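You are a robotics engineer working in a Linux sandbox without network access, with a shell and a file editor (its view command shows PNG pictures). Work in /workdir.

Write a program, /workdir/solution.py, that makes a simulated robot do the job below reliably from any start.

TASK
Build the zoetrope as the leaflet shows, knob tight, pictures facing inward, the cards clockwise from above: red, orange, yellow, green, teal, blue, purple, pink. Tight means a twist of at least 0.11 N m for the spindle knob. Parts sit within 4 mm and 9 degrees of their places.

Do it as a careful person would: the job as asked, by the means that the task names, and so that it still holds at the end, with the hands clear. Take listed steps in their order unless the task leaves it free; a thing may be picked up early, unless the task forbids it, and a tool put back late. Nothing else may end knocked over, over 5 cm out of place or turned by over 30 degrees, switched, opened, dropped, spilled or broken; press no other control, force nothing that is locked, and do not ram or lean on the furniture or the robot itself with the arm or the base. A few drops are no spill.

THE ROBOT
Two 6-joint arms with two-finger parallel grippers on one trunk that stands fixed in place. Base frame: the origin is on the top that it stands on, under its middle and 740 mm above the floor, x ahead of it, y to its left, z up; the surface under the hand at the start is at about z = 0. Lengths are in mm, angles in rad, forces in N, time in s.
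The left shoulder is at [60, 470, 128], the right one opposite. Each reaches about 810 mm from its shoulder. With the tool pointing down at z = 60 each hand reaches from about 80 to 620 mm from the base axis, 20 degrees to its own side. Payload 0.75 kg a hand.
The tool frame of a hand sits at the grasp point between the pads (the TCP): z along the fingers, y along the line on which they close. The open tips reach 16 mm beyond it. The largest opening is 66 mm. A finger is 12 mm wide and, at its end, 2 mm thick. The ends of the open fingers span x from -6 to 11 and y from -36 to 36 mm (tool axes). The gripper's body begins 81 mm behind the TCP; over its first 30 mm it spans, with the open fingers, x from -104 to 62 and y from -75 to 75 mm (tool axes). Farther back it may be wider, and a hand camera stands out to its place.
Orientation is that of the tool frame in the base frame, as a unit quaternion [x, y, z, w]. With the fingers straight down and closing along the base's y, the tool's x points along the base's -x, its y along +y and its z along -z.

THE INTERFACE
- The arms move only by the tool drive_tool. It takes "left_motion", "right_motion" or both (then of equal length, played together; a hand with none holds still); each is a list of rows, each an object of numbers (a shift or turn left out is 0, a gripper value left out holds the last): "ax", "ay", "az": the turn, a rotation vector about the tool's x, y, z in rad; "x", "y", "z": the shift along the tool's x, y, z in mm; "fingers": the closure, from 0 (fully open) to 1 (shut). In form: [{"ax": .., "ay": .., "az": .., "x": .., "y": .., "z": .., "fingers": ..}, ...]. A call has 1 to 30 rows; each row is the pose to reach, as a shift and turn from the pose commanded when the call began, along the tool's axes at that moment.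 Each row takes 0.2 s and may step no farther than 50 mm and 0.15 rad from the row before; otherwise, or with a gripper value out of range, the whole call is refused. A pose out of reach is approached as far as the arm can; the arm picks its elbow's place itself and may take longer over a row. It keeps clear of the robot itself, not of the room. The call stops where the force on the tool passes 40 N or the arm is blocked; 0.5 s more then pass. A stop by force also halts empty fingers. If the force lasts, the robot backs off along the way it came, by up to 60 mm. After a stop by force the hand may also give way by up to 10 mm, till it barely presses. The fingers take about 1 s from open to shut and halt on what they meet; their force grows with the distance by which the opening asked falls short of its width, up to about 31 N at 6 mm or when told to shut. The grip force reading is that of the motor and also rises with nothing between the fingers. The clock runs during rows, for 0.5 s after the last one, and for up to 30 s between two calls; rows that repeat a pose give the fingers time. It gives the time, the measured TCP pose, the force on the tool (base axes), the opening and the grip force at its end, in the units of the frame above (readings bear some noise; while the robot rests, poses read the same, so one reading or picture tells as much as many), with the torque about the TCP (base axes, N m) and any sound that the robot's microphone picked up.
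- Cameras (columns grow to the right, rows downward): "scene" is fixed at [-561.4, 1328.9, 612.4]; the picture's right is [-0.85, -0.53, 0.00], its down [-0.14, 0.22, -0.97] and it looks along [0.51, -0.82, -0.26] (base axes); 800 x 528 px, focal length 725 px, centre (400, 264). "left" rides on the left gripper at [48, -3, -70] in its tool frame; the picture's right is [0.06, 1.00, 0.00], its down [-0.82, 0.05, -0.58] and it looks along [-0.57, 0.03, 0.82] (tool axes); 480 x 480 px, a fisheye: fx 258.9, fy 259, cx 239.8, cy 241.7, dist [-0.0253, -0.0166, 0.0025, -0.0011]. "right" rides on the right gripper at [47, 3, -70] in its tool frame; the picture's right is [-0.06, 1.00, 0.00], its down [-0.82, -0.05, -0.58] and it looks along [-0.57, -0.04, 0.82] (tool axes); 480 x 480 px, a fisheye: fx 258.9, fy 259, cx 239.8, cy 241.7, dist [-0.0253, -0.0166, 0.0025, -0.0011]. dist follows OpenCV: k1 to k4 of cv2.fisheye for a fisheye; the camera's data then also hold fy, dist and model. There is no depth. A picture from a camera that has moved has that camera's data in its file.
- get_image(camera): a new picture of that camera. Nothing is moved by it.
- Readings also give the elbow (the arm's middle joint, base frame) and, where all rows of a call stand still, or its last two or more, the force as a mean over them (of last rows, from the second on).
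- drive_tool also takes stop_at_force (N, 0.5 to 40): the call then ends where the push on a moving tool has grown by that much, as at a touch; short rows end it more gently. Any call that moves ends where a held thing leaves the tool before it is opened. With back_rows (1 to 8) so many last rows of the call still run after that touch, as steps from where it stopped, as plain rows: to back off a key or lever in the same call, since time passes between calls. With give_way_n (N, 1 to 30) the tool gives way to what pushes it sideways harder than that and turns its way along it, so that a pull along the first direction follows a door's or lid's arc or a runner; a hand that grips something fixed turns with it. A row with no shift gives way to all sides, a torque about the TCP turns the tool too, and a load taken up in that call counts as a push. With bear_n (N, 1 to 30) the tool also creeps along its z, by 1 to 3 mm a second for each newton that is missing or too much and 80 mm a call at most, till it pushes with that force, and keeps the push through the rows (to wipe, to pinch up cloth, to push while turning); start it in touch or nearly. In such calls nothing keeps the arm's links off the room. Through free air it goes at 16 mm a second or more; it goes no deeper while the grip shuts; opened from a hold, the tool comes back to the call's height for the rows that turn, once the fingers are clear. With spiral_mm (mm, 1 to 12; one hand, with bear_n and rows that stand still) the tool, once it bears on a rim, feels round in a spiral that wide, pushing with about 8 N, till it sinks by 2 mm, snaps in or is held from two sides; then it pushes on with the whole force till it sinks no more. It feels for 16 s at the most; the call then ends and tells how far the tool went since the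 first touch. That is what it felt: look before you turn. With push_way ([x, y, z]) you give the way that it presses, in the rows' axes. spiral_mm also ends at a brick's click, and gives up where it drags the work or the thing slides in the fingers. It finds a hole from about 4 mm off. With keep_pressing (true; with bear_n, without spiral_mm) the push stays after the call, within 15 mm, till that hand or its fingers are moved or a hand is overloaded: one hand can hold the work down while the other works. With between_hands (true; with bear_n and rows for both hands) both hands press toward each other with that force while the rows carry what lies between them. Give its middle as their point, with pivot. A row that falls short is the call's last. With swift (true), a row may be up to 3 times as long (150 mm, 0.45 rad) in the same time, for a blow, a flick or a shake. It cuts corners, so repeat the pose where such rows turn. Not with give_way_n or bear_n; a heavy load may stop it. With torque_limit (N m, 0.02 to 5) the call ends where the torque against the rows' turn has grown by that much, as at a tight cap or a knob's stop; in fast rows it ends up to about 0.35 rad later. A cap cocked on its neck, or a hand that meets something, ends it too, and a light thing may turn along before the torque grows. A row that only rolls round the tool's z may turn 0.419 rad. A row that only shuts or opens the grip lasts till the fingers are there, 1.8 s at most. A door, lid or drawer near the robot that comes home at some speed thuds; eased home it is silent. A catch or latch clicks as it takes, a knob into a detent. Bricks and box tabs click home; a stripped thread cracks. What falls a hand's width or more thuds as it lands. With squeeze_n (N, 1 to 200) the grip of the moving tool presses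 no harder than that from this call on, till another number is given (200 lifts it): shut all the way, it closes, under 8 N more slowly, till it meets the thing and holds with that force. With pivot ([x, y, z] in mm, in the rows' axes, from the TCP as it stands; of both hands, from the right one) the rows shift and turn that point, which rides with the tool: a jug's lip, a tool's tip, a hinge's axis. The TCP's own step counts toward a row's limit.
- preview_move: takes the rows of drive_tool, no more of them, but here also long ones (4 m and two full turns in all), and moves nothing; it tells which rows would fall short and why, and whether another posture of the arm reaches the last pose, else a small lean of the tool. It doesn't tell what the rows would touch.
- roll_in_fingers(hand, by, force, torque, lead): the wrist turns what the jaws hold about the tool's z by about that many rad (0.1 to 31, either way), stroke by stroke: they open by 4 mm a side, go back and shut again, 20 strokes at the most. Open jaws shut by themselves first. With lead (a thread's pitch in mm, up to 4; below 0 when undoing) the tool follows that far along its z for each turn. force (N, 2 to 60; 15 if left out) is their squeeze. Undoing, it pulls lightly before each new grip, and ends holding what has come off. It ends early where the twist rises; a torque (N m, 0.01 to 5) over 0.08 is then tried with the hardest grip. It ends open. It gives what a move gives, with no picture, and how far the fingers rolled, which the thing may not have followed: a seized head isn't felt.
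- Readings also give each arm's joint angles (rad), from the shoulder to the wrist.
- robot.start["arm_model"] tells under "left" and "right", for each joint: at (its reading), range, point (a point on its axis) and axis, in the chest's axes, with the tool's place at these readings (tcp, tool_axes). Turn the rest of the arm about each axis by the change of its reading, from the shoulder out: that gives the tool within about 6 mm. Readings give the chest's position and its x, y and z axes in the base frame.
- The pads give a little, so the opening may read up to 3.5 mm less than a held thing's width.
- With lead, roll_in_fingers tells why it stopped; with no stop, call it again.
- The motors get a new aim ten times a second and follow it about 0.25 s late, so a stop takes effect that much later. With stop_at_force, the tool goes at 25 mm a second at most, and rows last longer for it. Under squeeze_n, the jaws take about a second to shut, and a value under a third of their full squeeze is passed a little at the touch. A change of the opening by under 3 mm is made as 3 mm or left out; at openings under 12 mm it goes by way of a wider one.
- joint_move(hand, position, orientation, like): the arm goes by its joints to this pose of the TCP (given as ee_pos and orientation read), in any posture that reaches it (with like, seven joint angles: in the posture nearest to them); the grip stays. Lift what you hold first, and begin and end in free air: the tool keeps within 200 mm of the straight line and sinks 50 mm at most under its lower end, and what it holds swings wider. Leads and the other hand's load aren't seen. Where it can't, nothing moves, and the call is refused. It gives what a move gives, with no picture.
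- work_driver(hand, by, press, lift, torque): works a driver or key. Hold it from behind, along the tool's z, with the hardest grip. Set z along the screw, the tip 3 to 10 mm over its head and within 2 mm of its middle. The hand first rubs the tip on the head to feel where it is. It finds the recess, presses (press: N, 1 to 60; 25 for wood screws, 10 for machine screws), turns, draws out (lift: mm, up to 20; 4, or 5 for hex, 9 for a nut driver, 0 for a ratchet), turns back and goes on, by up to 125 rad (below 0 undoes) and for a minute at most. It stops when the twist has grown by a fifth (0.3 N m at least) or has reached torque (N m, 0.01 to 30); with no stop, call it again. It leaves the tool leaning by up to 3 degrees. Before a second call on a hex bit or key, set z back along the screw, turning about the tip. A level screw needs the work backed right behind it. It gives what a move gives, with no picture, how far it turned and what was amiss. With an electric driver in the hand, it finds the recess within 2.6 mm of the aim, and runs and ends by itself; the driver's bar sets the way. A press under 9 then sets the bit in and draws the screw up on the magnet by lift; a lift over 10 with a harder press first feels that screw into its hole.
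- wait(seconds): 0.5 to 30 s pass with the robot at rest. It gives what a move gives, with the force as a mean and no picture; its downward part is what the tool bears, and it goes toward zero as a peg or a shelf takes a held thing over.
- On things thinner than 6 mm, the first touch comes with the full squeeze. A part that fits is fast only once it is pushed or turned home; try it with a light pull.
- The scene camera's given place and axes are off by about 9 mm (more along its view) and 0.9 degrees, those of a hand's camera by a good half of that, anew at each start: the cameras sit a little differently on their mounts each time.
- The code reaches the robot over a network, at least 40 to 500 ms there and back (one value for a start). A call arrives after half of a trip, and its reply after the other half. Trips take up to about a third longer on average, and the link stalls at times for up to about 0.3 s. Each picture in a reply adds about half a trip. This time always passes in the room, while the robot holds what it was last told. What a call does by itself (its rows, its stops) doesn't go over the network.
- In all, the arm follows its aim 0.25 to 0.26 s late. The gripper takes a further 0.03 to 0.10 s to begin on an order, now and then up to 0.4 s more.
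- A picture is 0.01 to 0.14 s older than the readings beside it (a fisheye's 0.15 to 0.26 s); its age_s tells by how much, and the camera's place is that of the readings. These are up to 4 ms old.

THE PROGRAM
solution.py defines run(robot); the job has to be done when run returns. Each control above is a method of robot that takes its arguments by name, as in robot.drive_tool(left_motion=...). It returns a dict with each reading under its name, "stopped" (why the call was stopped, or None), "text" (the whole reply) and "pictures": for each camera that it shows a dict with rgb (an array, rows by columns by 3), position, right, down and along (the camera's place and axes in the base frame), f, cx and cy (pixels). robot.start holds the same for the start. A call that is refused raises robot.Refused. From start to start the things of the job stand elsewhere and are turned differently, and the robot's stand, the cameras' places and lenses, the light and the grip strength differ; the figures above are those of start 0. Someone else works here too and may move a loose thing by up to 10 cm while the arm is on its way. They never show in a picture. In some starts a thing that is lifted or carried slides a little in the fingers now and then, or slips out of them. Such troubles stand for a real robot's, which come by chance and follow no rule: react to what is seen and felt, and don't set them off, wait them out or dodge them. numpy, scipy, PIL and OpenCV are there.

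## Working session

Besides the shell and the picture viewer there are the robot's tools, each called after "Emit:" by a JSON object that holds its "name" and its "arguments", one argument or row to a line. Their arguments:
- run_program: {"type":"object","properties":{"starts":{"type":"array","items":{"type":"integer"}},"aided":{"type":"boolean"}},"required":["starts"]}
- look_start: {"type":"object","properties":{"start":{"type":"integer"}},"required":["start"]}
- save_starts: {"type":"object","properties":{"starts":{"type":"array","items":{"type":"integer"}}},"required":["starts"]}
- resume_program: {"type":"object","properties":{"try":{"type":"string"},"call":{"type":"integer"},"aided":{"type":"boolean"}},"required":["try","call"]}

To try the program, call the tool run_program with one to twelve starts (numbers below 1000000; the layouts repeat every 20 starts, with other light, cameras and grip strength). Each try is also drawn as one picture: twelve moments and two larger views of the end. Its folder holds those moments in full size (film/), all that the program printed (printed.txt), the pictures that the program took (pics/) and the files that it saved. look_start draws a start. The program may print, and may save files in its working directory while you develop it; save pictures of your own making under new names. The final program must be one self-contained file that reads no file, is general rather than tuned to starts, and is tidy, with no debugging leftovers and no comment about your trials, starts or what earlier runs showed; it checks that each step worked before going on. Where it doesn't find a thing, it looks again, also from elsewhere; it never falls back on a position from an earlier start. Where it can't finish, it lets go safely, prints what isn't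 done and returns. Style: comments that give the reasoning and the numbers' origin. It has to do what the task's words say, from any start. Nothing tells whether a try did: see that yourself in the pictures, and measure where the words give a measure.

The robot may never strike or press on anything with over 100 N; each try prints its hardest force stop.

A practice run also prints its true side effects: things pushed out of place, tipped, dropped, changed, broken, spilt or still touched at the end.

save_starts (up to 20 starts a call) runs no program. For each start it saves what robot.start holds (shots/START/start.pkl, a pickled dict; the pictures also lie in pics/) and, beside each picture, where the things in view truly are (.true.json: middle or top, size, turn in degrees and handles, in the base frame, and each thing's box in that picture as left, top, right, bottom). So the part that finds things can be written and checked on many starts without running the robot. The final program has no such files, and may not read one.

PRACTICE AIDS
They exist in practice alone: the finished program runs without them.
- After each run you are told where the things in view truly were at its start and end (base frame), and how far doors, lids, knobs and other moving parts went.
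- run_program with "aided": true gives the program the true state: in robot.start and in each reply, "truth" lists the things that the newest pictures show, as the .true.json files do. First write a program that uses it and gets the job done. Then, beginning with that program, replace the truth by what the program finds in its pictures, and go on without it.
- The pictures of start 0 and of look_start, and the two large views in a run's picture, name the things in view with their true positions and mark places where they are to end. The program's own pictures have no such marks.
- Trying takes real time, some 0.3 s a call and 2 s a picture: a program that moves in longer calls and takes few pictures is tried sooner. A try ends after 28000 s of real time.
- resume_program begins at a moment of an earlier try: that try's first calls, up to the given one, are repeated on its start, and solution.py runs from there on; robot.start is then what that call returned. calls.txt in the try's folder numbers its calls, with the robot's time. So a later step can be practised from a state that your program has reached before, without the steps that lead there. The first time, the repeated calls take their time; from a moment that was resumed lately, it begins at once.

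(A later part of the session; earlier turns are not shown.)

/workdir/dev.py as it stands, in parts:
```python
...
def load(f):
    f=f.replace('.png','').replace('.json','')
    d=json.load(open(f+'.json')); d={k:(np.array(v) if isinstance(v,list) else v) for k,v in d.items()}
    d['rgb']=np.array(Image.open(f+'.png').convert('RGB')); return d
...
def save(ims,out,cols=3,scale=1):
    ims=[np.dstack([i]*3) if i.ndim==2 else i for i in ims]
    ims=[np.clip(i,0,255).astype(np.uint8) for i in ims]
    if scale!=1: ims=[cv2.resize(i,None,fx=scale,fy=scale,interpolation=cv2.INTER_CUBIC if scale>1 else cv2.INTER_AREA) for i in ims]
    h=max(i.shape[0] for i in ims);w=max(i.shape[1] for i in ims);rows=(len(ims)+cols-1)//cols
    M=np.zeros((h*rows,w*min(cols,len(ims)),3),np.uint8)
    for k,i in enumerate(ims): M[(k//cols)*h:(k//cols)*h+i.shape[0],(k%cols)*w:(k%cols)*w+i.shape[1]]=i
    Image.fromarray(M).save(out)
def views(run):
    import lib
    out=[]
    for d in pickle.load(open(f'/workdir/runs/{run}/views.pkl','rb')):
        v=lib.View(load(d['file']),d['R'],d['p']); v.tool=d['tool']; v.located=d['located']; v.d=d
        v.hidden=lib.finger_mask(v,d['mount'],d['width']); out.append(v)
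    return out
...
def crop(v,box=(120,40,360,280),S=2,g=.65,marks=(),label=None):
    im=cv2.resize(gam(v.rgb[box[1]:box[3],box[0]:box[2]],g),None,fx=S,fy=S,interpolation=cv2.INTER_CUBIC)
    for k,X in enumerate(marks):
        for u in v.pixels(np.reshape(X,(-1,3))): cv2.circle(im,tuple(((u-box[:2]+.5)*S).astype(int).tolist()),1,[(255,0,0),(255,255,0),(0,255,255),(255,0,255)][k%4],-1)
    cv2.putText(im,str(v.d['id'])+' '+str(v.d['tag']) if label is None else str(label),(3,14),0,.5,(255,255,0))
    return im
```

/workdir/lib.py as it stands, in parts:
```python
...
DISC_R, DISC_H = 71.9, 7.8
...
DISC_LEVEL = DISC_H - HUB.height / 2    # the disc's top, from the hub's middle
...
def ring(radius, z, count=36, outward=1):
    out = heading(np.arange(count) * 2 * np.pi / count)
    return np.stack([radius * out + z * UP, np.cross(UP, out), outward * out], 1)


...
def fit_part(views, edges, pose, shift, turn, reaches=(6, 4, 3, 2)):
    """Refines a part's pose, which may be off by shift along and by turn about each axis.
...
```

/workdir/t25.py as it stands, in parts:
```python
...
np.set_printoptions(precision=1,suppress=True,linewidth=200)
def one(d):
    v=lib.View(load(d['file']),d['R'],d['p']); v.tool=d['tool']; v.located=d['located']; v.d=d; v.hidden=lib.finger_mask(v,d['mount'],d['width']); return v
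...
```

Emit:
{"name": "run_program", "arguments": {
  "starts": [112,518,543,553,544,548,510,549,516,552,555,550],
  "aided": true
}}

```text
start 112: the program ran to its end; ended at 1235 s after 920 calls; force stops 0; side effects: none; picture: runs/040_start112/film.png
truly, at the start (base frame, mm): bearing collar middle [137.0, -70.0, 8.0], turned 68.0 degrees; slotted turntable middle [320.0, 271.0, 22.0], turned -171.0 degrees; red picture card middle [433.0, 161.0, 49.0], turned -90.0 degrees; orange picture card middle [348.0, -199.0, 49.0], turned -90.0 degrees; yellow picture card middle [433.0, -184.0, 49.0], turned -90.0 degrees; green picture card middle [433.0, 91.0, 49.0], turned -90.0 degrees; teal picture card middle [348.0, -284.0, 49.0], turned -90.0 degrees; blue picture card middle [433.0, -324.0, 49.0], turned -90.0 degrees; purple picture card middle [433.0, 231.0, 49.0], turned -90.0 degrees; pink picture card middle [433.0, -254.0, 49.0], turned -90.0 degrees; spindle knob middle [280.0, -53.0, 14.0], turned 98.0 degrees; spindle stand middle [358.0, -49.0, 45.0], turned -90.0 degrees; zoetrope kit board middle [348.0, -49.0, 13.0], turned -90.0 degrees; zoetrope leaflet middle [639.0, -21.0, 133.0], turned -98.0 degrees
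truly, at the end (base frame, mm): slotted turntable middle [358.0, -48.0, 56.0], turned 45.0 degrees; red picture card middle [358.0, -110.0, 81.0], turned -180.0 degrees; orange picture card middle [315.0, -93.0, 81.0], turned 135.0 degrees; yellow picture card middle [296.0, -49.0, 81.0], turned 90.0 degrees; green picture card middle [313.0, -5.0, 81.0], turned 45.0 degrees; teal picture card middle [357.0, 14.0, 81.0], turned 1.0 degrees; blue picture card middle [401.0, -4.0, 81.0], turned -44.0 degrees; purple picture card middle [420.0, -48.0, 81.0], turned -89.0 degrees; pink picture card middle [402.0, -92.0, 81.0], turned -135.0 degrees; spindle knob middle [358.0, -49.0, 79.0], turned -146.0 degrees; spindle stand middle [358.0, -49.0, 45.0], turned -90.0 degrees; zoetrope kit board middle [348.0, -49.0, 13.0], turned -90.0 degrees
The zoetrope is built.

start 518: the program ran to its end; ended at 1153 s after 821 calls; force stops 0; side effects: none; picture: runs/040_start518/film.png
truly, at the start (base frame, mm): bearing collar middle [110.0, -82.0, 8.0], turned 85.0 degrees; slotted turntable middle [230.0, 240.0, 22.0], turned 72.0 degrees; red picture card middle [383.0, 161.0, 49.0], turned -90.0 degrees; orange picture card middle [298.0, -199.0, 49.0], turned -90.0 degrees; yellow picture card middle [383.0, -184.0, 49.0], turned -90.0 degrees; green picture card middle [383.0, 91.0, 49.0], turned -90.0 degrees; teal picture card middle [298.0, -284.0, 49.0], turned -90.0 degrees; blue picture card middle [383.0, -324.0, 49.0], turned -90.0 degrees; purple picture card middle [383.0, 231.0, 49.0], turned -90.0 degrees; pink picture card middle [383.0, -254.0, 49.0], turned -90.0 degrees; spindle knob middle [218.0, 54.0, 14.0], turned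 -87.0 degrees; spindle stand middle [308.0, -49.0, 45.0], turned -90.0 degrees; zoetrope leaflet middle [565.0, 61.0, 133.0], turned -88.0 degrees; zoetrope kit board middle [298.0, -49.0, 13.0], turned -90.0 degrees
truly, at the end (base frame, mm): slotted turntable middle [307.0, -49.0, 56.0], turned -90.0 degrees; red picture card middle [307.0, -110.0, 81.0], turned 180.0 degrees; orange picture card middle [263.0, -92.0, 81.0], turned 135.0 degrees; yellow picture card middle [245.0, -48.0, 81.0], turned 90.0 degrees; green picture card middle [264.0, -4.0, 81.0], turned 45.0 degrees; teal picture card middle [308.0, 13.0, 81.0], turned 0.0 degrees; blue picture card middle [351.0, -5.0, 81.0], turned -45.0 degrees; purple picture card middle [369.0, -49.0, 81.0], turned -90.0 degrees; pink picture card middle [351.0, -92.0, 81.0], turned -136.0 degrees; spindle knob middle [308.0, -49.0, 79.0], turned -94.0 degrees; zoetrope kit board middle [298.0, -49.0, 13.0], turned -90.0 degrees; zoetrope leaflet middle [565.0, 61.0, 133.0], turned -88.0 degrees
The zoetrope is built.

start 543: the program ran to its end; ended at 1103 s after 758 calls; force stops 0; side effects: none; picture: runs/040_start543/film.png
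truly, at the start (base frame, mm): bearing collar middle [149.0, -152.0, 8.0], turned 46.0 degrees; slotted turntable middle [296.0, 233.0, 22.0], turned 17.0 degrees; red picture card middle [433.0, 161.0, 49.0], turned -90.0 degrees; orange picture card middle [348.0, -199.0, 49.0], turned -90.0 degrees; yellow picture card middle [433.0, -184.0, 49.0], turned -90.0 degrees; green picture card middle [433.0, 91.0, 49.0], turned -90.0 degrees; teal picture card middle [348.0, -284.0, 49.0], turned -90.0 degrees; blue picture card middle [433.0, -324.0, 49.0], turned -90.0 degrees; purple picture card middle [433.0, 231.0, 49.0], turned -90.0 degrees; pink picture card middle [433.0, -254.0, 49.0], turned -90.0 degrees; spindle knob middle [381.0, -384.0, 14.0], turned -20.0 degrees; spindle stand middle [358.0, -49.0, 45.0], turned -90.0 degrees; zoetrope kit board middle [348.0, -49.0, 13.0], turned -90.0 degrees; zoetrope leaflet middle [619.0, 75.0, 133.0], turned -96.0 degrees
truly, at the end (base frame, mm): slotted turntable middle [357.0, -48.0, 56.0], turned -134.0 degrees; red picture card middle [359.0, -110.0, 81.0], turned -179.0 degrees; orange picture card middle [315.0, -93.0, 81.0], turned 136.0 degrees; yellow picture card middle [295.0, -50.0, 81.0], turned 91.0 degrees; green picture card middle [312.0, -6.0, 81.0], turned 47.0 degrees; teal picture card middle [356.0, 14.0, 81.0], turned 2.0 degrees; blue picture card middle [400.0, -4.0, 81.0], turned -44.0 degrees; purple picture card middle [419.0, -47.0, 81.0], turned -89.0 degrees; pink picture card middle [402.0, -91.0, 81.0], turned -134.0 degrees; spindle knob middle [357.0, -48.0, 79.0], turned 43.0 degrees; spindle stand middle [357.0, -48.0, 45.0], turned -90.0 degrees; zoetrope kit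 board middle [348.0, -49.0, 13.0], turned -90.0 degrees; zoetrope leaflet middle [619.0, 75.0, 133.0], turned -96.0 degrees
The zoetrope is built.

start 553: the program ran to its end; ended at 1520 s after 1001 calls; force stops 0; side effects: none; picture: runs/040_start553/film.png
truly, at the start (base frame, mm): bearing collar middle [129.0, -139.0, 8.0], turned 149.0 degrees; slotted turntable middle [286.0, 173.0, 22.0], turned 139.0 degrees; red picture card middle [433.0, 161.0, 49.0], turned -90.0 degrees; orange picture card middle [348.0, -199.0, 49.0], turned -90.0 degrees; yellow picture card middle [433.0, -184.0, 49.0], turned -90.0 degrees; green picture card middle [433.0, 91.0, 49.0], turned -90.0 degrees; teal picture card middle [348.0, -284.0, 49.0], turned -90.0 degrees; blue picture card middle [433.0, -324.0, 49.0], turned -90.0 degrees; purple picture card middle [433.0, 231.0, 49.0], turned -90.0 degrees; pink picture card middle [433.0, -254.0, 49.0], turned -90.0 degrees; spindle knob middle [282.0, -26.0, 14.0], turned 12.0 degrees; spindle stand middle [358.0, -49.0, 45.0], turned -90.0 degrees; zoetrope kit board middle [348.0, -49.0, 13.0], turned -90.0 degrees; zoetrope leaflet middle [638.0, 54.0, 133.0], turned -94.0 degrees
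truly, at the end (base frame, mm): slotted turntable middle [357.0, -49.0, 56.0], turned 2.0 degrees; red picture card middle [360.0, -111.0, 81.0], turned -178.0 degrees; orange picture card middle [316.0, -94.0, 81.0], turned 137.0 degrees; yellow picture card middle [296.0, -51.0, 81.0], turned 92.0 degrees; green picture card middle [312.0, -7.0, 81.0], turned 47.0 degrees; teal picture card middle [355.0, 13.0, 81.0], turned 3.0 degrees; blue picture card middle [400.0, -4.0, 81.0], turned -42.0 degrees; purple picture card middle [419.0, -47.0, 81.0], turned -88.0 degrees; pink picture card middle [403.0, -91.0, 81.0], turned -133.0 degrees; spindle knob middle [358.0, -49.0, 79.0], turned 83.0 degrees; spindle stand middle [358.0, -49.0, 45.0], turned -90.0 degrees; zoetrope kit board middle [348.0, -49.0, 13.0], turned -90.0 degrees
The zoetrope is built.

start 544: the program ran to its end; ended at 1525 s after 814 calls; force stops 0; side effects: none; picture: runs/040_start544/film.png
truly, at the start (base frame, mm): bearing collar middle [211.0, -168.0, 13.0], turned -104.0 degrees; slotted turntable middle [306.0, 122.0, 22.0], turned 34.0 degrees; red picture card middle [433.0, 161.0, 49.0], turned -90.0 degrees; orange picture card middle [348.0, -199.0, 49.0], turned -90.0 degrees; yellow picture card middle [433.0, -184.0, 49.0], turned -90.0 degrees; green picture card middle [433.0, 91.0, 49.0], turned -90.0 degrees; teal picture card middle [348.0, -284.0, 49.0], turned -90.0 degrees; blue picture card middle [433.0, -324.0, 49.0], turned -90.0 degrees; purple picture card middle [433.0, 231.0, 49.0], turned -90.0 degrees; pink picture card middle [433.0, -254.0, 49.0], turned -90.0 degrees; spindle knob middle [475.0, -325.0, 14.0], turned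 -132.0 degrees; spindle stand middle [358.0, -49.0, 45.0], turned -90.0 degrees; zoetrope kit board middle [348.0, -49.0, 13.0], turned -90.0 degrees; zoetrope leaflet middle [648.0, -51.0, 133.0], turned -81.0 degrees
truly, at the end (base frame, mm): slotted turntable middle [358.0, -48.0, 56.0], turned -90.0 degrees; red picture card middle [358.0, -110.0, 81.0], turned -179.0 degrees; orange picture card middle [314.0, -92.0, 81.0], turned 136.0 degrees; yellow picture card middle [296.0, -48.0, 81.0], turned 90.0 degrees; green picture card middle [314.0, -5.0, 81.0], turned 45.0 degrees; teal picture card middle [357.0, 14.0, 81.0], turned 1.0 degrees; blue picture card middle [401.0, -4.0, 81.0], turned -45.0 degrees; purple picture card middle [420.0, -48.0, 81.0], turned -90.0 degrees; pink picture card middle [402.0, -91.0, 81.0], turned -135.0 degrees; spindle knob middle [358.0, -48.0, 79.0], turned 111.0 degrees; spindle stand middle [358.0, -48.0, 45.0], turned -90.0 degrees; zoetrope kit board middle [348.0, -49.0, 13.0], turned -90.0 degrees
The zoetrope is built.

start 548: the program ran to its end; ended at 1094 s after 735 calls; force stops 0; side effects: none; picture: runs/040_start548/film.png
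truly, at the start (base frame, mm): bearing collar middle [157.0, -163.0, 8.0], turned 150.0 degrees; slotted turntable middle [269.0, 170.0, 22.0], turned -80.0 degrees; red picture card middle [433.0, 161.0, 49.0], turned -90.0 degrees; orange picture card middle [348.0, -199.0, 49.0], turned -90.0 degrees; yellow picture card middle [433.0, -184.0, 49.0], turned -90.0 degrees; green picture card middle [433.0, 91.0, 49.0], turned -90.0 degrees; teal picture card middle [348.0, -284.0, 49.0], turned -90.0 degrees; blue picture card middle [433.0, -324.0, 49.0], turned -90.0 degrees; purple picture card middle [433.0, 231.0, 49.0], turned -90.0 degrees; pink picture card middle [433.0, -254.0, 49.0], turned -90.0 degrees; spindle knob middle [476.0, -203.0, 14.0], turned -29.0 degrees; spindle stand middle [358.0, -49.0, 45.0], turned -90.0 degrees; zoetrope kit board middle [348.0, -49.0, 13.0], turned -90.0 degrees; zoetrope leaflet middle [639.0, 69.0, 133.0], turned -92.0 degrees
truly, at the end (base frame, mm): slotted turntable middle [357.0, -49.0, 56.0], turned 136.0 degrees; red picture card middle [358.0, -111.0, 81.0], turned -179.0 degrees; orange picture card middle [314.0, -94.0, 81.0], turned 136.0 degrees; yellow picture card middle [295.0, -51.0, 81.0], turned 91.0 degrees; green picture card middle [312.0, -6.0, 81.0], turned 46.0 degrees; teal picture card middle [356.0, 13.0, 81.0], turned 1.0 degrees; blue picture card middle [400.0, -4.0, 81.0], turned -44.0 degrees; purple picture card middle [419.0, -48.0, 81.0], turned -88.0 degrees; pink picture card middle [402.0, -92.0, 81.0], turned -133.0 degrees; spindle knob middle [357.0, -49.0, 79.0], turned -146.0 degrees; spindle stand middle [357.0, -49.0, 45.0], turned -90.0 degrees; zoetrope kit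 board middle [348.0, -49.0, 13.0], turned -90.0 degrees
The zoetrope is built.

start 510: the program ran to its end; ended at 1354 s after 855 calls; force stops 0; side effects: none; picture: runs/040_start510/film.png
truly, at the start (base frame, mm): bearing collar middle [247.0, -83.0, 15.0], turned -99.0 degrees; slotted turntable middle [311.0, 263.0, 22.0], turned 111.0 degrees; red picture card middle [433.0, 161.0, 49.0], turned -90.0 degrees; orange picture card middle [348.0, -199.0, 49.0], turned -90.0 degrees; yellow picture card middle [433.0, -184.0, 49.0], turned -90.0 degrees; green picture card middle [433.0, 91.0, 49.0], turned -90.0 degrees; teal picture card middle [348.0, -284.0, 49.0], turned -90.0 degrees; blue picture card middle [433.0, -324.0, 49.0], turned -90.0 degrees; purple picture card middle [433.0, 231.0, 49.0], turned -90.0 degrees; pink picture card middle [433.0, -254.0, 49.0], turned -90.0 degrees; spindle knob middle [437.0, -395.0, 11.0], turned -144.0 degrees; spindle stand middle [358.0, -49.0, 45.0], turned -90.0 degrees; zoetrope kit board middle [348.0, -49.0, 13.0], turned -90.0 degrees; zoetrope leaflet middle [632.0, 4.0, 133.0], turned -85.0 degrees
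truly, at the end (base frame, mm): slotted turntable middle [357.0, -49.0, 56.0], turned -45.0 degrees; red picture card middle [357.0, -111.0, 81.0], turned 180.0 degrees; orange picture card middle [313.0, -93.0, 81.0], turned 134.0 degrees; yellow picture card middle [295.0, -49.0, 81.0], turned 90.0 degrees; green picture card middle [314.0, -5.0, 81.0], turned 45.0 degrees; teal picture card middle [358.0, 13.0, 81.0], turned 0.0 degrees; blue picture card middle [401.0, -5.0, 81.0], turned -45.0 degrees; purple picture card middle [419.0, -49.0, 81.0], turned -90.0 degrees; pink picture card middle [401.0, -93.0, 81.0], turned -135.0 degrees; spindle knob middle [357.0, -49.0, 79.0], turned -161.0 degrees; spindle stand middle [357.0, -49.0, 45.0], turned -90.0 degrees; zoetrope kit board middle [348.0, -49.0, 13.0], turned -90.0 degrees
The zoetrope is built.

start 549: the program ran to its end; ended at 1215 s after 738 calls; force stops 0; side effects: none; picture: runs/040_start549/film.png
truly, at the start (base frame, mm): bearing collar middle [267.0, -125.0, 15.0], turned -107.0 degrees; slotted turntable middle [316.0, 120.0, 22.0], turned -46.0 degrees; red picture card middle [433.0, 161.0, 49.0], turned -90.0 degrees; orange picture card middle [348.0, -199.0, 49.0], turned -90.0 degrees; yellow picture card middle [433.0, -184.0, 49.0], turned -90.0 degrees; green picture card middle [433.0, 91.0, 49.0], turned -90.0 degrees; teal picture card middle [348.0, -284.0, 49.0], turned -90.0 degrees; blue picture card middle [433.0, -324.0, 49.0], turned -90.0 degrees; purple picture card middle [433.0, 231.0, 49.0], turned -90.0 degrees; pink picture card middle [433.0, -254.0, 49.0], turned -90.0 degrees; spindle knob middle [369.0, -336.0, 14.0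], turned -87.0 degrees; spindle stand middle [358.0, -49.0, 45.0], turned -90.0 degrees; zoetrope kit board middle [348.0, -49.0, 13.0], turned -90.0 degrees; zoetrope leaflet middle [642.0, -71.0, 133.0], turned -101.0 degrees
truly, at the end (base frame, mm): slotted turntable middle [357.0, -49.0, 56.0], turned -177.0 degrees; red picture card middle [360.0, -111.0, 81.0], turned -177.0 degrees; orange picture card middle [316.0, -95.0, 81.0], turned 139.0 degrees; yellow picture card middle [295.0, -52.0, 81.0], turned 93.0 degrees; green picture card middle [311.0, -8.0, 81.0], turned 48.0 degrees; teal picture card middle [354.0, 13.0, 81.0], turned 4.0 degrees; blue picture card middle [398.0, -3.0, 81.0], turned -41.0 degrees; purple picture card middle [419.0, -46.0, 81.0], turned -87.0 degrees; pink picture card middle [403.0, -90.0, 81.0], turned -132.0 degrees; spindle knob middle [357.0, -49.0, 79.0], turned 7.0 degrees; spindle stand middle [357.0, -49.0, 45.0], turned -90.0 degrees; zoetrope kit board middle [348.0, -49.0, 13.0], turned -90.0 degrees
The zoetrope is built.

start 516: the program ran to its end; ended at 1174 s after 728 calls; force stops 0; side effects: none; picture: runs/040_start516/film.png
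truly, at the start (base frame, mm): bearing collar middle [182.0, -133.0, 15.0], turned -90.0 degrees; slotted turntable middle [256.0, 266.0, 22.0], turned 30.0 degrees; red picture card middle [383.0, 161.0, 49.0], turned -90.0 degrees; orange picture card middle [298.0, -199.0, 49.0], turned -90.0 degrees; yellow picture card middle [383.0, -184.0, 49.0], turned -90.0 degrees; green picture card middle [383.0, 91.0, 49.0], turned -90.0 degrees; teal picture card middle [298.0, -284.0, 49.0], turned -90.0 degrees; blue picture card middle [383.0, -324.0, 49.0], turned -90.0 degrees; purple picture card middle [383.0, 231.0, 49.0], turned -90.0 degrees; pink picture card middle [383.0, -254.0, 49.0], turned -90.0 degrees; spindle knob middle [414.0, -133.0, 14.0], turned 171.0 degrees; spindle stand middle [308.0, -49.0, 45.0], turned -90.0 degrees; zoetrope kit board middle [298.0, -49.0, 13.0], turned -90.0 degrees; zoetrope leaflet middle [572.0, -1.0, 133.0], turned -97.0 degrees
truly, at the end (base frame, mm): slotted turntable middle [308.0, -49.0, 56.0], turned -135.0 degrees; red picture card middle [309.0, -111.0, 81.0], turned 180.0 degrees; orange picture card middle [264.0, -93.0, 81.0], turned 136.0 degrees; yellow picture card middle [246.0, -49.0, 81.0], turned 91.0 degrees; green picture card middle [264.0, -6.0, 81.0], turned 46.0 degrees; teal picture card middle [308.0, 13.0, 81.0], turned 0.0 degrees; blue picture card middle [352.0, -5.0, 81.0], turned -45.0 degrees; purple picture card middle [370.0, -49.0, 81.0], turned -90.0 degrees; pink picture card middle [352.0, -93.0, 81.0], turned -136.0 degrees; spindle knob middle [308.0, -49.0, 79.0], turned 46.0 degrees; spindle stand middle [308.0, -49.0, 45.0], turned -90.0 degrees; zoetrope kit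 board middle [298.0, -49.0, 13.0], turned -90.0 degrees
The zoetrope is built.

start 552: the program ran to its end; ended at 803 s after 747 calls; force stops 0; side effects: none; picture: runs/040_start552/film.png
truly, at the start (base frame, mm): bearing collar middle [137.0, -70.0, 8.0], turned 68.0 degrees; slotted turntable middle [320.0, 271.0, 22.0], turned -171.0 degrees; red picture card middle [433.0, 161.0, 49.0], turned -90.0 degrees; orange picture card middle [348.0, -199.0, 49.0], turned -90.0 degrees; yellow picture card middle [433.0, -184.0, 49.0], turned -90.0 degrees; green picture card middle [433.0, 91.0, 49.0], turned -90.0 degrees; teal picture card middle [348.0, -284.0, 49.0], turned -90.0 degrees; blue picture card middle [433.0, -324.0, 49.0], turned -90.0 degrees; purple picture card middle [433.0, 231.0, 49.0], turned -90.0 degrees; pink picture card middle [433.0, -254.0, 49.0], turned -90.0 degrees; spindle knob middle [280.0, -53.0, 14.0], turned 98.0 degrees; spindle stand middle [358.0, -49.0, 45.0], turned -90.0 degrees; zoetrope kit board middle [348.0, -49.0, 13.0], turned -90.0 degrees; zoetrope leaflet middle [639.0, -21.0, 133.0], turned -98.0 degrees
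truly, at the end (base frame, mm): slotted turntable middle [358.0, -49.0, 56.0], turned 158.0 degrees; red picture card middle [433.0, 161.0, 49.0], turned -90.0 degrees; orange picture card middle [348.0, -199.0, 49.0], turned -90.0 degrees; yellow picture card middle [433.0, -184.0, 49.0], turned -90.0 degrees; green picture card middle [433.0, 91.0, 49.0], turned -90.0 degrees; teal picture card middle [348.0, -284.0, 49.0], turned -90.0 degrees; blue picture card middle [433.0, -324.0, 49.0], turned -90.0 degrees; purple picture card middle [433.0, 231.0, 49.0], turned -90.0 degrees; pink picture card middle [433.0, -254.0, 49.0], turned -90.0 degrees; spindle knob middle [248.0, -128.0, 14.0], turned 160.0 degrees; spindle stand middle [358.0, -49.0, 45.0], turned -89.0 degrees; zoetrope kit board middle [348.0, -49.0, 13.0], turned -90.0 degrees
Stopped: the turntable is nowhere to be seen. Not done: turntable, knob, red card, orange card, yellow card, green card, teal card, blue card, purple card, pink card, straightening the cards

start 555: the program ran to its end; ended at 1079 s after 733 calls; force stops 0; side effects: none; picture: runs/040_start555/film.png
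truly, at the start (base frame, mm): bearing collar middle [166.0, -84.0, 8.0], turned -139.0 degrees; slotted turntable middle [256.0, 165.0, 22.0], turned -34.0 degrees; red picture card middle [433.0, 161.0, 49.0], turned -90.0 degrees; orange picture card middle [348.0, -199.0, 49.0], turned -90.0 degrees; yellow picture card middle [433.0, -184.0, 49.0], turned -90.0 degrees; green picture card middle [433.0, 91.0, 49.0], turned -90.0 degrees; teal picture card middle [348.0, -284.0, 49.0], turned -90.0 degrees; blue picture card middle [433.0, -324.0, 49.0], turned -90.0 degrees; purple picture card middle [433.0, 231.0, 49.0], turned -90.0 degrees; pink picture card middle [433.0, -254.0, 49.0], turned -90.0 degrees; spindle knob middle [291.0, -345.0, 14.0], turned -97.0 degrees; spindle stand middle [358.0, -49.0, 45.0], turned -90.0 degrees; zoetrope kit board middle [348.0, -49.0, 13.0], turned -90.0 degrees; zoetrope leaflet middle [602.0, 33.0, 133.0], turned -88.0 degrees
truly, at the end (base frame, mm): slotted turntable middle [358.0, -49.0, 56.0], turned -180.0 degrees; red picture card middle [358.0, -111.0, 81.0], turned 180.0 degrees; orange picture card middle [314.0, -93.0, 81.0], turned 135.0 degrees; yellow picture card middle [296.0, -49.0, 81.0], turned 90.0 degrees; green picture card middle [315.0, -5.0, 81.0], turned 45.0 degrees; teal picture card middle [358.0, 12.0, 81.0], turned 0.0 degrees; blue picture card middle [402.0, -6.0, 81.0], turned -45.0 degrees; purple picture card middle [420.0, -49.0, 81.0], turned -90.0 degrees; pink picture card middle [402.0, -93.0, 81.0], turned -135.0 degrees; spindle knob middle [358.0, -49.0, 79.0], turned -64.0 degrees; spindle stand middle [358.0, -49.0, 45.0], turned -90.0 degrees; zoetrope kit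 board middle [348.0, -49.0, 13.0], turned -90.0 degrees; zoetrope leaflet middle [602.0, 33.0, 133.0], turned -88.0 degrees
The zoetrope is built.

start 550: the program ran to its end; ended at 1130 s after 785 calls; force stops 0; side effects: none; picture: runs/040_start550/film.png
truly, at the start (base frame, mm): bearing collar middle [247.0, -83.0, 15.0], turned -99.0 degrees; slotted turntable middle [311.0, 263.0, 22.0], turned 111.0 degrees; red picture card middle [433.0, 161.0, 49.0], turned -90.0 degrees; orange picture card middle [348.0, -199.0, 49.0], turned -90.0 degrees; yellow picture card middle [433.0, -184.0, 49.0], turned -90.0 degrees; green picture card middle [433.0, 91.0, 49.0], turned -90.0 degrees; teal picture card middle [348.0, -284.0, 49.0], turned -90.0 degrees; blue picture card middle [433.0, -324.0, 49.0], turned -90.0 degrees; purple picture card middle [433.0, 231.0, 49.0], turned -90.0 degrees; pink picture card middle [433.0, -254.0, 49.0], turned -90.0 degrees; spindle knob middle [436.0, -395.0, 11.0], turned -144.0 degrees; spindle stand middle [358.0, -49.0, 45.0], turned -90.0 degrees; zoetrope kit board middle [348.0, -49.0, 13.0], turned -90.0 degrees; zoetrope leaflet middle [632.0, 3.0, 133.0], turned -85.0 degrees
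truly, at the end (base frame, mm): slotted turntable middle [358.0, -50.0, 56.0], turned -46.0 degrees; red picture card middle [357.0, -111.0, 81.0], turned 179.0 degrees; orange picture card middle [313.0, -93.0, 81.0], turned 135.0 degrees; yellow picture card middle [296.0, -49.0, 81.0], turned 89.0 degrees; green picture card middle [315.0, -5.0, 81.0], turned 44.0 degrees; teal picture card middle [359.0, 12.0, 81.0], turned 0.0 degrees; blue picture card middle [403.0, -6.0, 81.0], turned -47.0 degrees; purple picture card middle [420.0, -50.0, 81.0], turned -91.0 degrees; pink picture card middle [401.0, -94.0, 81.0], turned -135.0 degrees; spindle knob middle [358.0, -50.0, 79.0], turned -162.0 degrees; spindle stand middle [358.0, -50.0, 45.0], turned -90.0 degrees; zoetrope kit board middle [348.0, -49.0, 13.0], turned -90.0 degrees
The zoetrope is built.
```

```bash
cd /workdir; sed -n '/mount turntable/,$p' runs/040_start552/log.txt | grep -v "passes" | cut -c1-220 | head -70; cat sm.py
```

```text
mount turntable [call 130 t 149]
  pick turntable [call 130 t 149]
      move right ([ -70. -320.  215.] R[ 0.  0. 20.])  err [-1.9  0.8  0.7]
    choose_grasp turntable -> (left ([-28.4 321.2  38.4] R[ 12.8  -7.4 -30. ])) 
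    move left ([-28.4 321.2 128. ] R[ 12.8  -7.4 -30. ])  err [ 0.8 -0.8  0.6]
    look left -> v29  [-26.6 319.7 128.6][ 13.   -7.2 -29.7]  w45.6 
    sight v29 turntable -> ([-28.  320.1  21.7] R[-0.5  0.1  9. ]) T:[-28. 320.  22.] y-171 t0
    move left ([-28.7 320.5  85. ] R[ 12.8  -7.4 -30. ]) 14 err [ 0.3 -1.   0.4]
    look left -> v30  [-28.8 320.2  84.2][ 12.9  -7.3 -29.7]  w45.6 
    sight v30 turntable -> ([-28.1 320.1  21.7] R[-0.5  0.1  9. ]) T:[-28. 320.  22.] y-171 t0
    move left ([-28.8 320.5  60. ] R[ 12.8  -7.4 -30. ]) 6 err [ 0.1  0.2 -0.6]
    look left -> v31  [-29.  321.1  59.1][ 12.9  -7.2 -29.9]  w45.6 
    sight v31 turntable -> ([-28.2 320.1  21.7] R[-0.5  0.1  9. ]) T:[-28. 320.  22.] y-171 t0
    move left ([-28.9 320.5  40. ] R[ 12.8  -7.4 -30. ]) 4 err [ 0.1  0.1 -0.3]
    look left -> v32  [-28.6 321.3  39.7][ 12.9  -7.6 -30.2]  w45.6 
    sight v32 turntable -> ([-28.3 320.1  21.7] R[-0.5  0.1  9. ]) T:[-28. 320.  22.] y-171 t0
      grip 0 15 -> 28.100 
      move left ([-28.  321.3  70.2] R[ 13.   -7.4 -30. ]) 8 err [ 0.1 -0.5  0.4]
    close_on left turntable v32 -> True 
  pick -> left 
  put_on_spindle left [call 146 t 175]
    move left ([  8.6  -0.8 146. ] R[  7.2 -12.6 -60.2])  err [ 0.5 -0.2 -0.8]
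    move left ([  8.6  -0.8 132. ] R[  7.2 -12.6 -60.2]) 5 err [ 0.6 -0.4 -0.9]
    line_up left   (0.550 0.550 5) [call 148 t 181]
      look left -> v33  [  7.9  -1.4 130.4][  7.2 -12.4 -60.4]  w28.1 T:[  8.  -1. 114.] y158 t1
      check_load left v33 -> None [ 4.5  0.  17.6] lean 15.2 at [  8.   -1.4 112.2] T:[  8.  -1. 114.] y158 t1
      move left ([  8.8  -1.3 120.2] R[  7.5 -13.  -60.2]) 3 err [1.2 0.2 0.4]
      look left -> v34  [  9.8  -1.4 121.6][  7.5 -13.1 -59.9]  w28.1 T:[ 10.  -2. 104.] y159 t0
      check_load left v34 -> None [ 4.6  0.  17.6] lean 15.2 at [  9.9  -1.6 103.4] T:[ 10.  -2. 104.] y159 t0
      look left -> v35  [  9.   -1.2 127.9][  7.3 -13.1 -60.4]  w28.1 T:[  9.  -2. 111.] y158 t0
      check_load left v35 -> None [ 4.6  0.1 17.6] lean 15.2 at [  9.1  -1.4 109.7] T:[  9.  -2. 111.] y158 t0
      move left ([  8.3  -1.3 119.5] R[  7.5 -13.  -60.2]) 3 err [ 1.2  0.2 -0.4]
      look left -> v36  [  9.7  -1.1 118.5][  7.5 -13.  -60.3]  w28.1 T:[  9.   0. 101.] y158 t0
      check_load left v36 -> None [ 4.4  0.1 18. ] lean 15.9 at [ 10.1  -1.5 100. ] T:[  9.   0. 101.] y158 t0
      look left -> v37  [  8.9  -1.4 120.8][  7.3 -13.1 -59.9]  w28.1 T:[  9.  -2. 103.] y159 t0
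      check_load left v37 -> None [ 4.1  0.2 19.1] lean 18.2 at [  9.5  -2.3 101.3] T:[  9.  -2. 103.] y159 t0
      move left ([  6.7   0.2 129.7] R[  8.9 -15.5 -60.2]) 6 err [ 0.  -1.  -0.8]
      move left ([  6.7   0.2 121.7] R[  8.9 -15.5 -60.2]) 3 err [-0.3 -0.7  3.2]
      look left -> v38  [  6.9  -0.1 122.9][  9.  -15.8 -60.1]  w28.1 T:[  7.   0. 106.] y158 t3
      check_load left v38 -> None [ 4.1  0.2 19.1] lean 18.3 at [  8.1  -1.9 103.4] T:[  7.   0. 106.] y158 t3
      look left -> v39  [  7.4   0.8 124.4][  9.  -15.5 -60.1]  w28.1 T:[  8.   0. 106.] y158 t3
      check_load left v39 -> None [ 4.1  0.2 19.2] lean 18.3 at [  8.6  -0.9 105. ] T:[  8.   0. 106.] y158 t3
    line_up -> v39 
      move left ([  7.3   0.5 109.4] R[  9.  -15.6 -60.1]) 3.0 err [-0.2  0.4 -0.9]
    lower left v39 [ 8.8  0.2 33.4] 75.000 -> None 
    look left -> v40  [  7.1   1.5 107.9][  8.9 -15.2 -60. ]  w28.1 T:[ 8.  1. 90.] y159 t3
    check_load left v40 -> None [ 4.1  0.2 19.2] lean 18.3 at [ 8.3 -0.1 88.4] T:[ 8.  1. 90.] y159 t3
      move left ([ 9.3  0.6 92. ] R[  9.2 -15.6 -59.7]) 3.0 err [-0.1 -0.7 -0.1]
    lower left v40 [ 8.8  0.2 33.4] 57.000 4 -> None 
    grip 44.000 -> 44.100 
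    move left ([ 10.1  -0.9 135. ] R[  9.3 -15.8 -59.5]) 12 err [-0.6 -0.7  1.3]
  look left -> v41  [  9.   -1.  137.6][  9.1 -16.  -59.9]  w44.1 
  height_on_spindle TROUBLE the turntable does not show on the spindle
mount TROUBLE the turntable does not show on the spindle
recover  [call 179 t 206]
mount turntable [call 179 t 206]
  move left ([-70. 370. 215.] R[  0.   0. -20.])  err [0.1 0.4 1.4]
  move right ([  8.9  -1.5 135. ] R[ 0.   0.  54.5])  err [-0.9 -1.7 -0.9]
  look right -> v42  [  7.5  -2.6 134. ][ 0.   0.1 54.9]  w42.5 
  height_on_spindle TROUBLE the turntable does not show on the spindle
mount TROUBLE the turntable does not show on the spindle
recover  [call 183 t 215]
mount turntable [call 183 t 215]
  pick turntable [call 183 t 215]
    search turntable  [0. 0. 0.] [call 183 t 215]
      move right ([  0.   0. 190.] R[ 0.   0.  55.4])  err [-1.5  0.4 -1.7]
      look right -> v43  [ -1.8   0.8 188.7][ 0.   0.2 55.5]  w65.5 
      move right ([-60.   0. 190.] R[ 0.   0.  61.4])  err [-0.6  2.4 -1.7]
      look right -> v44  [-61.1   2.7 188. ][ 0.1 -0.2 61.7]  w65.5 
      move right ([ -60. -130.  190.] R[ 0.   0.  51.7])  err [-1.4  2.5  0.7]
import sys,re,glob,pickle,numpy as np
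for d in sorted(glob.glob('runs/%s_*'%sys.argv[1]),key=lambda s:int(s.split('start')[1])):
    L=open(d+'/log.txt').read(); ls=L.split('\n')
    tr=[]
    for l in ls:
        if 'TROUBLE' in l:
            m=l.split('TROUBLE ')[1]
            if not tr or tr[-1][1]!=m or l.startswith(tr[-1][0]): tr.append((l.split('TROUBLE')[0],m))
    ev=re.findall(r'\[(\d+) drive_tool[^\]]*\] stopped in row \d+ \(\w+ hand\): (?!the torque)([^;]*)',L)
    tw=re.findall(r'twist +-> ([-\d.]+)',L); kn=re.findall(r'KNOB T:.* y(-?\d+)',L)
    end=[l for l in ls if l.startswith('END')]
    V=pickle.load(open(d+'/views.pkl','rb')); T=V[-1]['truth']; c=np.array(T['slotted turntable']['centre'])
    cards=' '.join('%.0f/%d'%(np.hypot(*(np.array(t['centre'])-c)[:2])-62,t['tilt']) for n,t in ((n,T.get(n+' picture card')) for n in 'red orange yellow green teal blue purple pink'.split()) if t and t['centre'][2]>70)
    print(d[5:], end[0].split(']')[-1] if end else 'running','| unloc',L.count('UNLOC'),'| ring no',len(re.findall(r'ring \w+ None',L)),'| tw',' '.join(t[1:4] for t in tw),'| knob',*kn[-8:][::7],'| cards',cards)
    if tr or ev: print('    ',[m for _,m in tr],ev)
    snd=set(re.findall(r'(?:sound|heard|microphone)[^|\n]*',L))
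    if snd: print('    ',snd)
```

```bash
cd /workdir; python3 sm.py 040 | cut -c1-250; for r in runs/040_*; do sed -n '/^survey/,/CHECKPOINT collar/p' $r/log.txt | grep see_stand | awk '{printf "%s ",$4}'; echo $r; done
```

```text
040_start112  920 1234.9 236 | unloc 0 | ring no 0 | tw .01 .11 .13 .14 .15 .18 .18 .17 .21 | knob -147 -146 | cards 0/0 0/0 0/0 0/0 0/0 -0/0 0/0 0/0
     ['the red card leans in its slot'] []
040_start510  855 1354.0 220 | unloc 2 | ring no 0 | tw .02 .14 .16 .18 .17 .18 .19 | knob -161 -161 | cards 0/0 0/0 0/0 -0/0 0/0 0/0 0/0 0/0
     ['the green card leans in its slot'] []
040_start516  728 1173.7 192 | unloc 2 | ring no 0 | tw .01 .14 .19 .20 | knob 45 46 | cards 0/0 0/0 0/0 -0/0 0/0 0/0 0/0 0/0
     ['the knob has missed the spindle'] []
040_start518  821 1152.9 217 | unloc 1 | ring no 0 | tw .07 .16 .16 .17 .12 .15 .21 .17 | knob -94 -94 | cards -1/0 -0/0 0/0 0/0 0/0 0/0 0/0 -0/0
     ['the red card has missed its slot', 'the green card has missed its slot', 'the purple card has missed its slot'] []
040_start543  758 1103.4 199 | unloc 0 | ring no 0 | tw .00 .11 .18 .16 .16 .19 .18 | knob 42 43 | cards 0/0 -0/0 0/0 -0/0 0/0 -0/0 0/0 0/0
     ['the blue card has missed its slot'] []
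040_start544  814 1525.0 201 | unloc 1 | ring no 0 | tw .02 .09 .13 .15 .15 .12 .17 .11 .12 .08 .09 .08 .14 .16 .17 .12 .20 .18 | knob 110 111 | cards 0/0 0/0 0/0 -0/0 0/0 -0/0 0/0 -0/0
040_start548  735 1094.3 192 | unloc 2 | ring no 0 | tw 0.0 .13 .13 .17 .17 .19 .20 | knob -146 -146 | cards 0/0 0/0 0/0 0/0 0/0 0/0 0/0 0/0
040_start549  738 1215.2 192 | unloc 1 | ring no 0 | tw .03 .14 .14 .17 .16 .20 | knob 7 7 | cards 0/0 -0/0 0/0 -0/0 0/0 -0/0 0/0 -0/0
     ['the pink card has missed its slot'] []
040_start550  785 1129.6 200 | unloc 1 | ring no 0 | tw .01 .13 .12 .14 .15 .16 .15 .17 .17 .18 .19 | knob -163 -162 | cards -1/1 0/0 0/0 0/0 0/0 1/0 0/0 -0/0
040_start552  747 803.1 151 | unloc 0 | ring no 0 | tw  | knob 98 | cards 
     ['the turntable does not show on the spindle', 'the turntable does not show on the spindle', 'the turntable is nowhere to be seen', 'the turntable is nowhere to be seen', 'the turntable is nowhere to be seen', 'the turntable is nowhere to be see
040_start553  1001 1519.7 252 | unloc 1 | ring no 0 | tw .03 .06 .14 .15 .14 .15 .12 .09 .14 .15 .18 .17 .17 .19 .21 | knob 83 83 | cards 0/0 -1/0 -1/0 -0/0 0/0 0/0 0/0 0/0
     ['the orange card has missed its slot', 'the orange card has missed its slot', 'the pink card has missed its slot', 'the orange card leans in its slot', 'the orange card leans in its slot'] []
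040_start555  733 1079.0 194 | unloc 0 | ring no 0 | tw .00 .14 .19 .17 .20 | knob -65 -64 | cards 0/0 0/0 0/0 -0/0 -1/0 -0/0 0/0 0/0
0.972 0.974 runs/040_start112
0.988 0.964 runs/040_start510
0.991 0.965 runs/040_start516
0.982 0.978 runs/040_start518
0.985 0.949 runs/040_start543
0.974 0.981 runs/040_start544
0.966 0.982 runs/040_start548
0.987 0.950 runs/040_start549
0.982 0.965 runs/040_start550
0.991 0.981 runs/040_start552
0.989 0.972 runs/040_start553
0.993 0.982 runs/040_start555
```

```bash
cd /workdir; grep -n "see_stand" runs/040_start552/log.txt | head -20; cat > t56.py <<'E'
from t25 import *
D=pickle.load(open('runs/040_start552/views.pkl','rb'))
ims=[]
for i in (41,42,43):
    v=one(D[i]); e=ring(DISC_R,DISC_LEVEL,64)
    fits=[fit_part([v],e,(np.array([10,0,z]),np.eye(3)),[.3,.3,3],0,(3,2)) for z in np.arange(56,102,4)]
    print([(round(f[0][0][2],1),round(f[1],2)) for f in fits], D[i]['truth']['slotted turntable'])
    ims.append(crop(v,(0,0,480,330),2,marks=[e[:,0]+[10,0,56]]))
save(ims,'v/a.png',2)
E
sed -i "s/^def one(d):/def one(d):/" t25.py; python3 t56.py
```

```text
15:  see_stand v9 -> 0.991 [9.62, -0.4] 
21:  see_stand v10 -> 0.981 [9.53, 0.63] 
74:      see_stand v15 -> 0.816 [9.43, -1.04] 
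78:      see_stand v16 -> 0.714 [9.48, -1.24] 
81:      see_stand v17 -> 0.748 [9.45, -1.22] 
84:      see_stand v18 -> 0.741 [9.47, -1.36] 
87:      see_stand v19 -> 0.736 [9.48, -1.38] 
90:      see_stand v20 -> 0.722 [9.47, -1.33] 
93:      see_stand v21 -> 0.728 [9.47, -1.41] 
105:  see_stand v23 -> 0.912 [8.93, -1.48] 
[(np.float64(55.9), np.float64(0.94)), (np.float64(60.0), np.float64(0.3)), (np.float64(63.2), np.float64(0.21)), (np.float64(66.5), np.float64(0.16)), (np.float64(71.1), np.float64(0.23)), (np.float64(75.5), np.float64(0.24)), (np.float64(80.9), np.float64(0.25)), (np.float64(85.1), np.float64(0.25)), (np.float64(86.5), np.float64(0.25)), (np.float64(91.3), np.float64(0.15)), (np.float64(96.2), np.float64(0.27)), (np.float64(99.1), np.float64(0.21))] {'name': 'slotted turntable', 'centre': [358.0, -49.0, 56.0], 'size': [144.0, 144.0, 30.0], 'yaw': 158.0, 'tilt': 0, 'foot_top_z': [41.0, 71.0]}
[(np.float64(56.0), np.float64(0.78)), (np.float64(56.1), np.float64(0.8)), (np.float64(61.1), np.float64(0.26)), (np.float64(67.7), np.float64(0.12)), (np.float64(70.6), np.float64(0.19)), (np.float64(75.5), np.float64(0.13)), (np.float64(79.9), np.float64(0.21)), (np.float64(82.4), np.float64(0.28)), (np.float64(86.7), np.float64(0.3)), (np.float64(90.6), np.float64(0.29)), (np.float64(95.8), np.float64(0.26)), (np.float64(97.8), np.float64(0.24))] {'name': 'slotted turntable', 'centre': [358.0, -49.0, 56.0], 'size': [144.0, 144.0, 30.0], 'yaw': 158.0, 'tilt': 0, 'foot_top_z': [41.0, 71.0]}
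[(np.float64(56.0), np.float64(0.78)), (np.float64(56.0), np.float64(0.78)), (np.float64(60.2), np.float64(0.21)), (np.float64(66.6), np.float64(0.17)), (np.float64(69.5), np.float64(0.13)), (np.float64(76.8), np.float64(0.18)), (np.float64(77.9), np.float64(0.22)), (np.float64(81.0), np.float64(0.22)), (np.float64(87.9), np.float64(0.16)), (np.float64(91.1), np.float64(0.2)), (np.float64(96.6), np.float64(0.21)), (np.float64(100.1), np.float64(0.19))] {'name': 'slotted turntable', 'centre': [358.0, -49.0, 56.0], 'size': [144.0, 144.0, 30.0], 'yaw': 158.0, 'tilt': 0, 'foot_top_z': [41.0, 71.0]}
```

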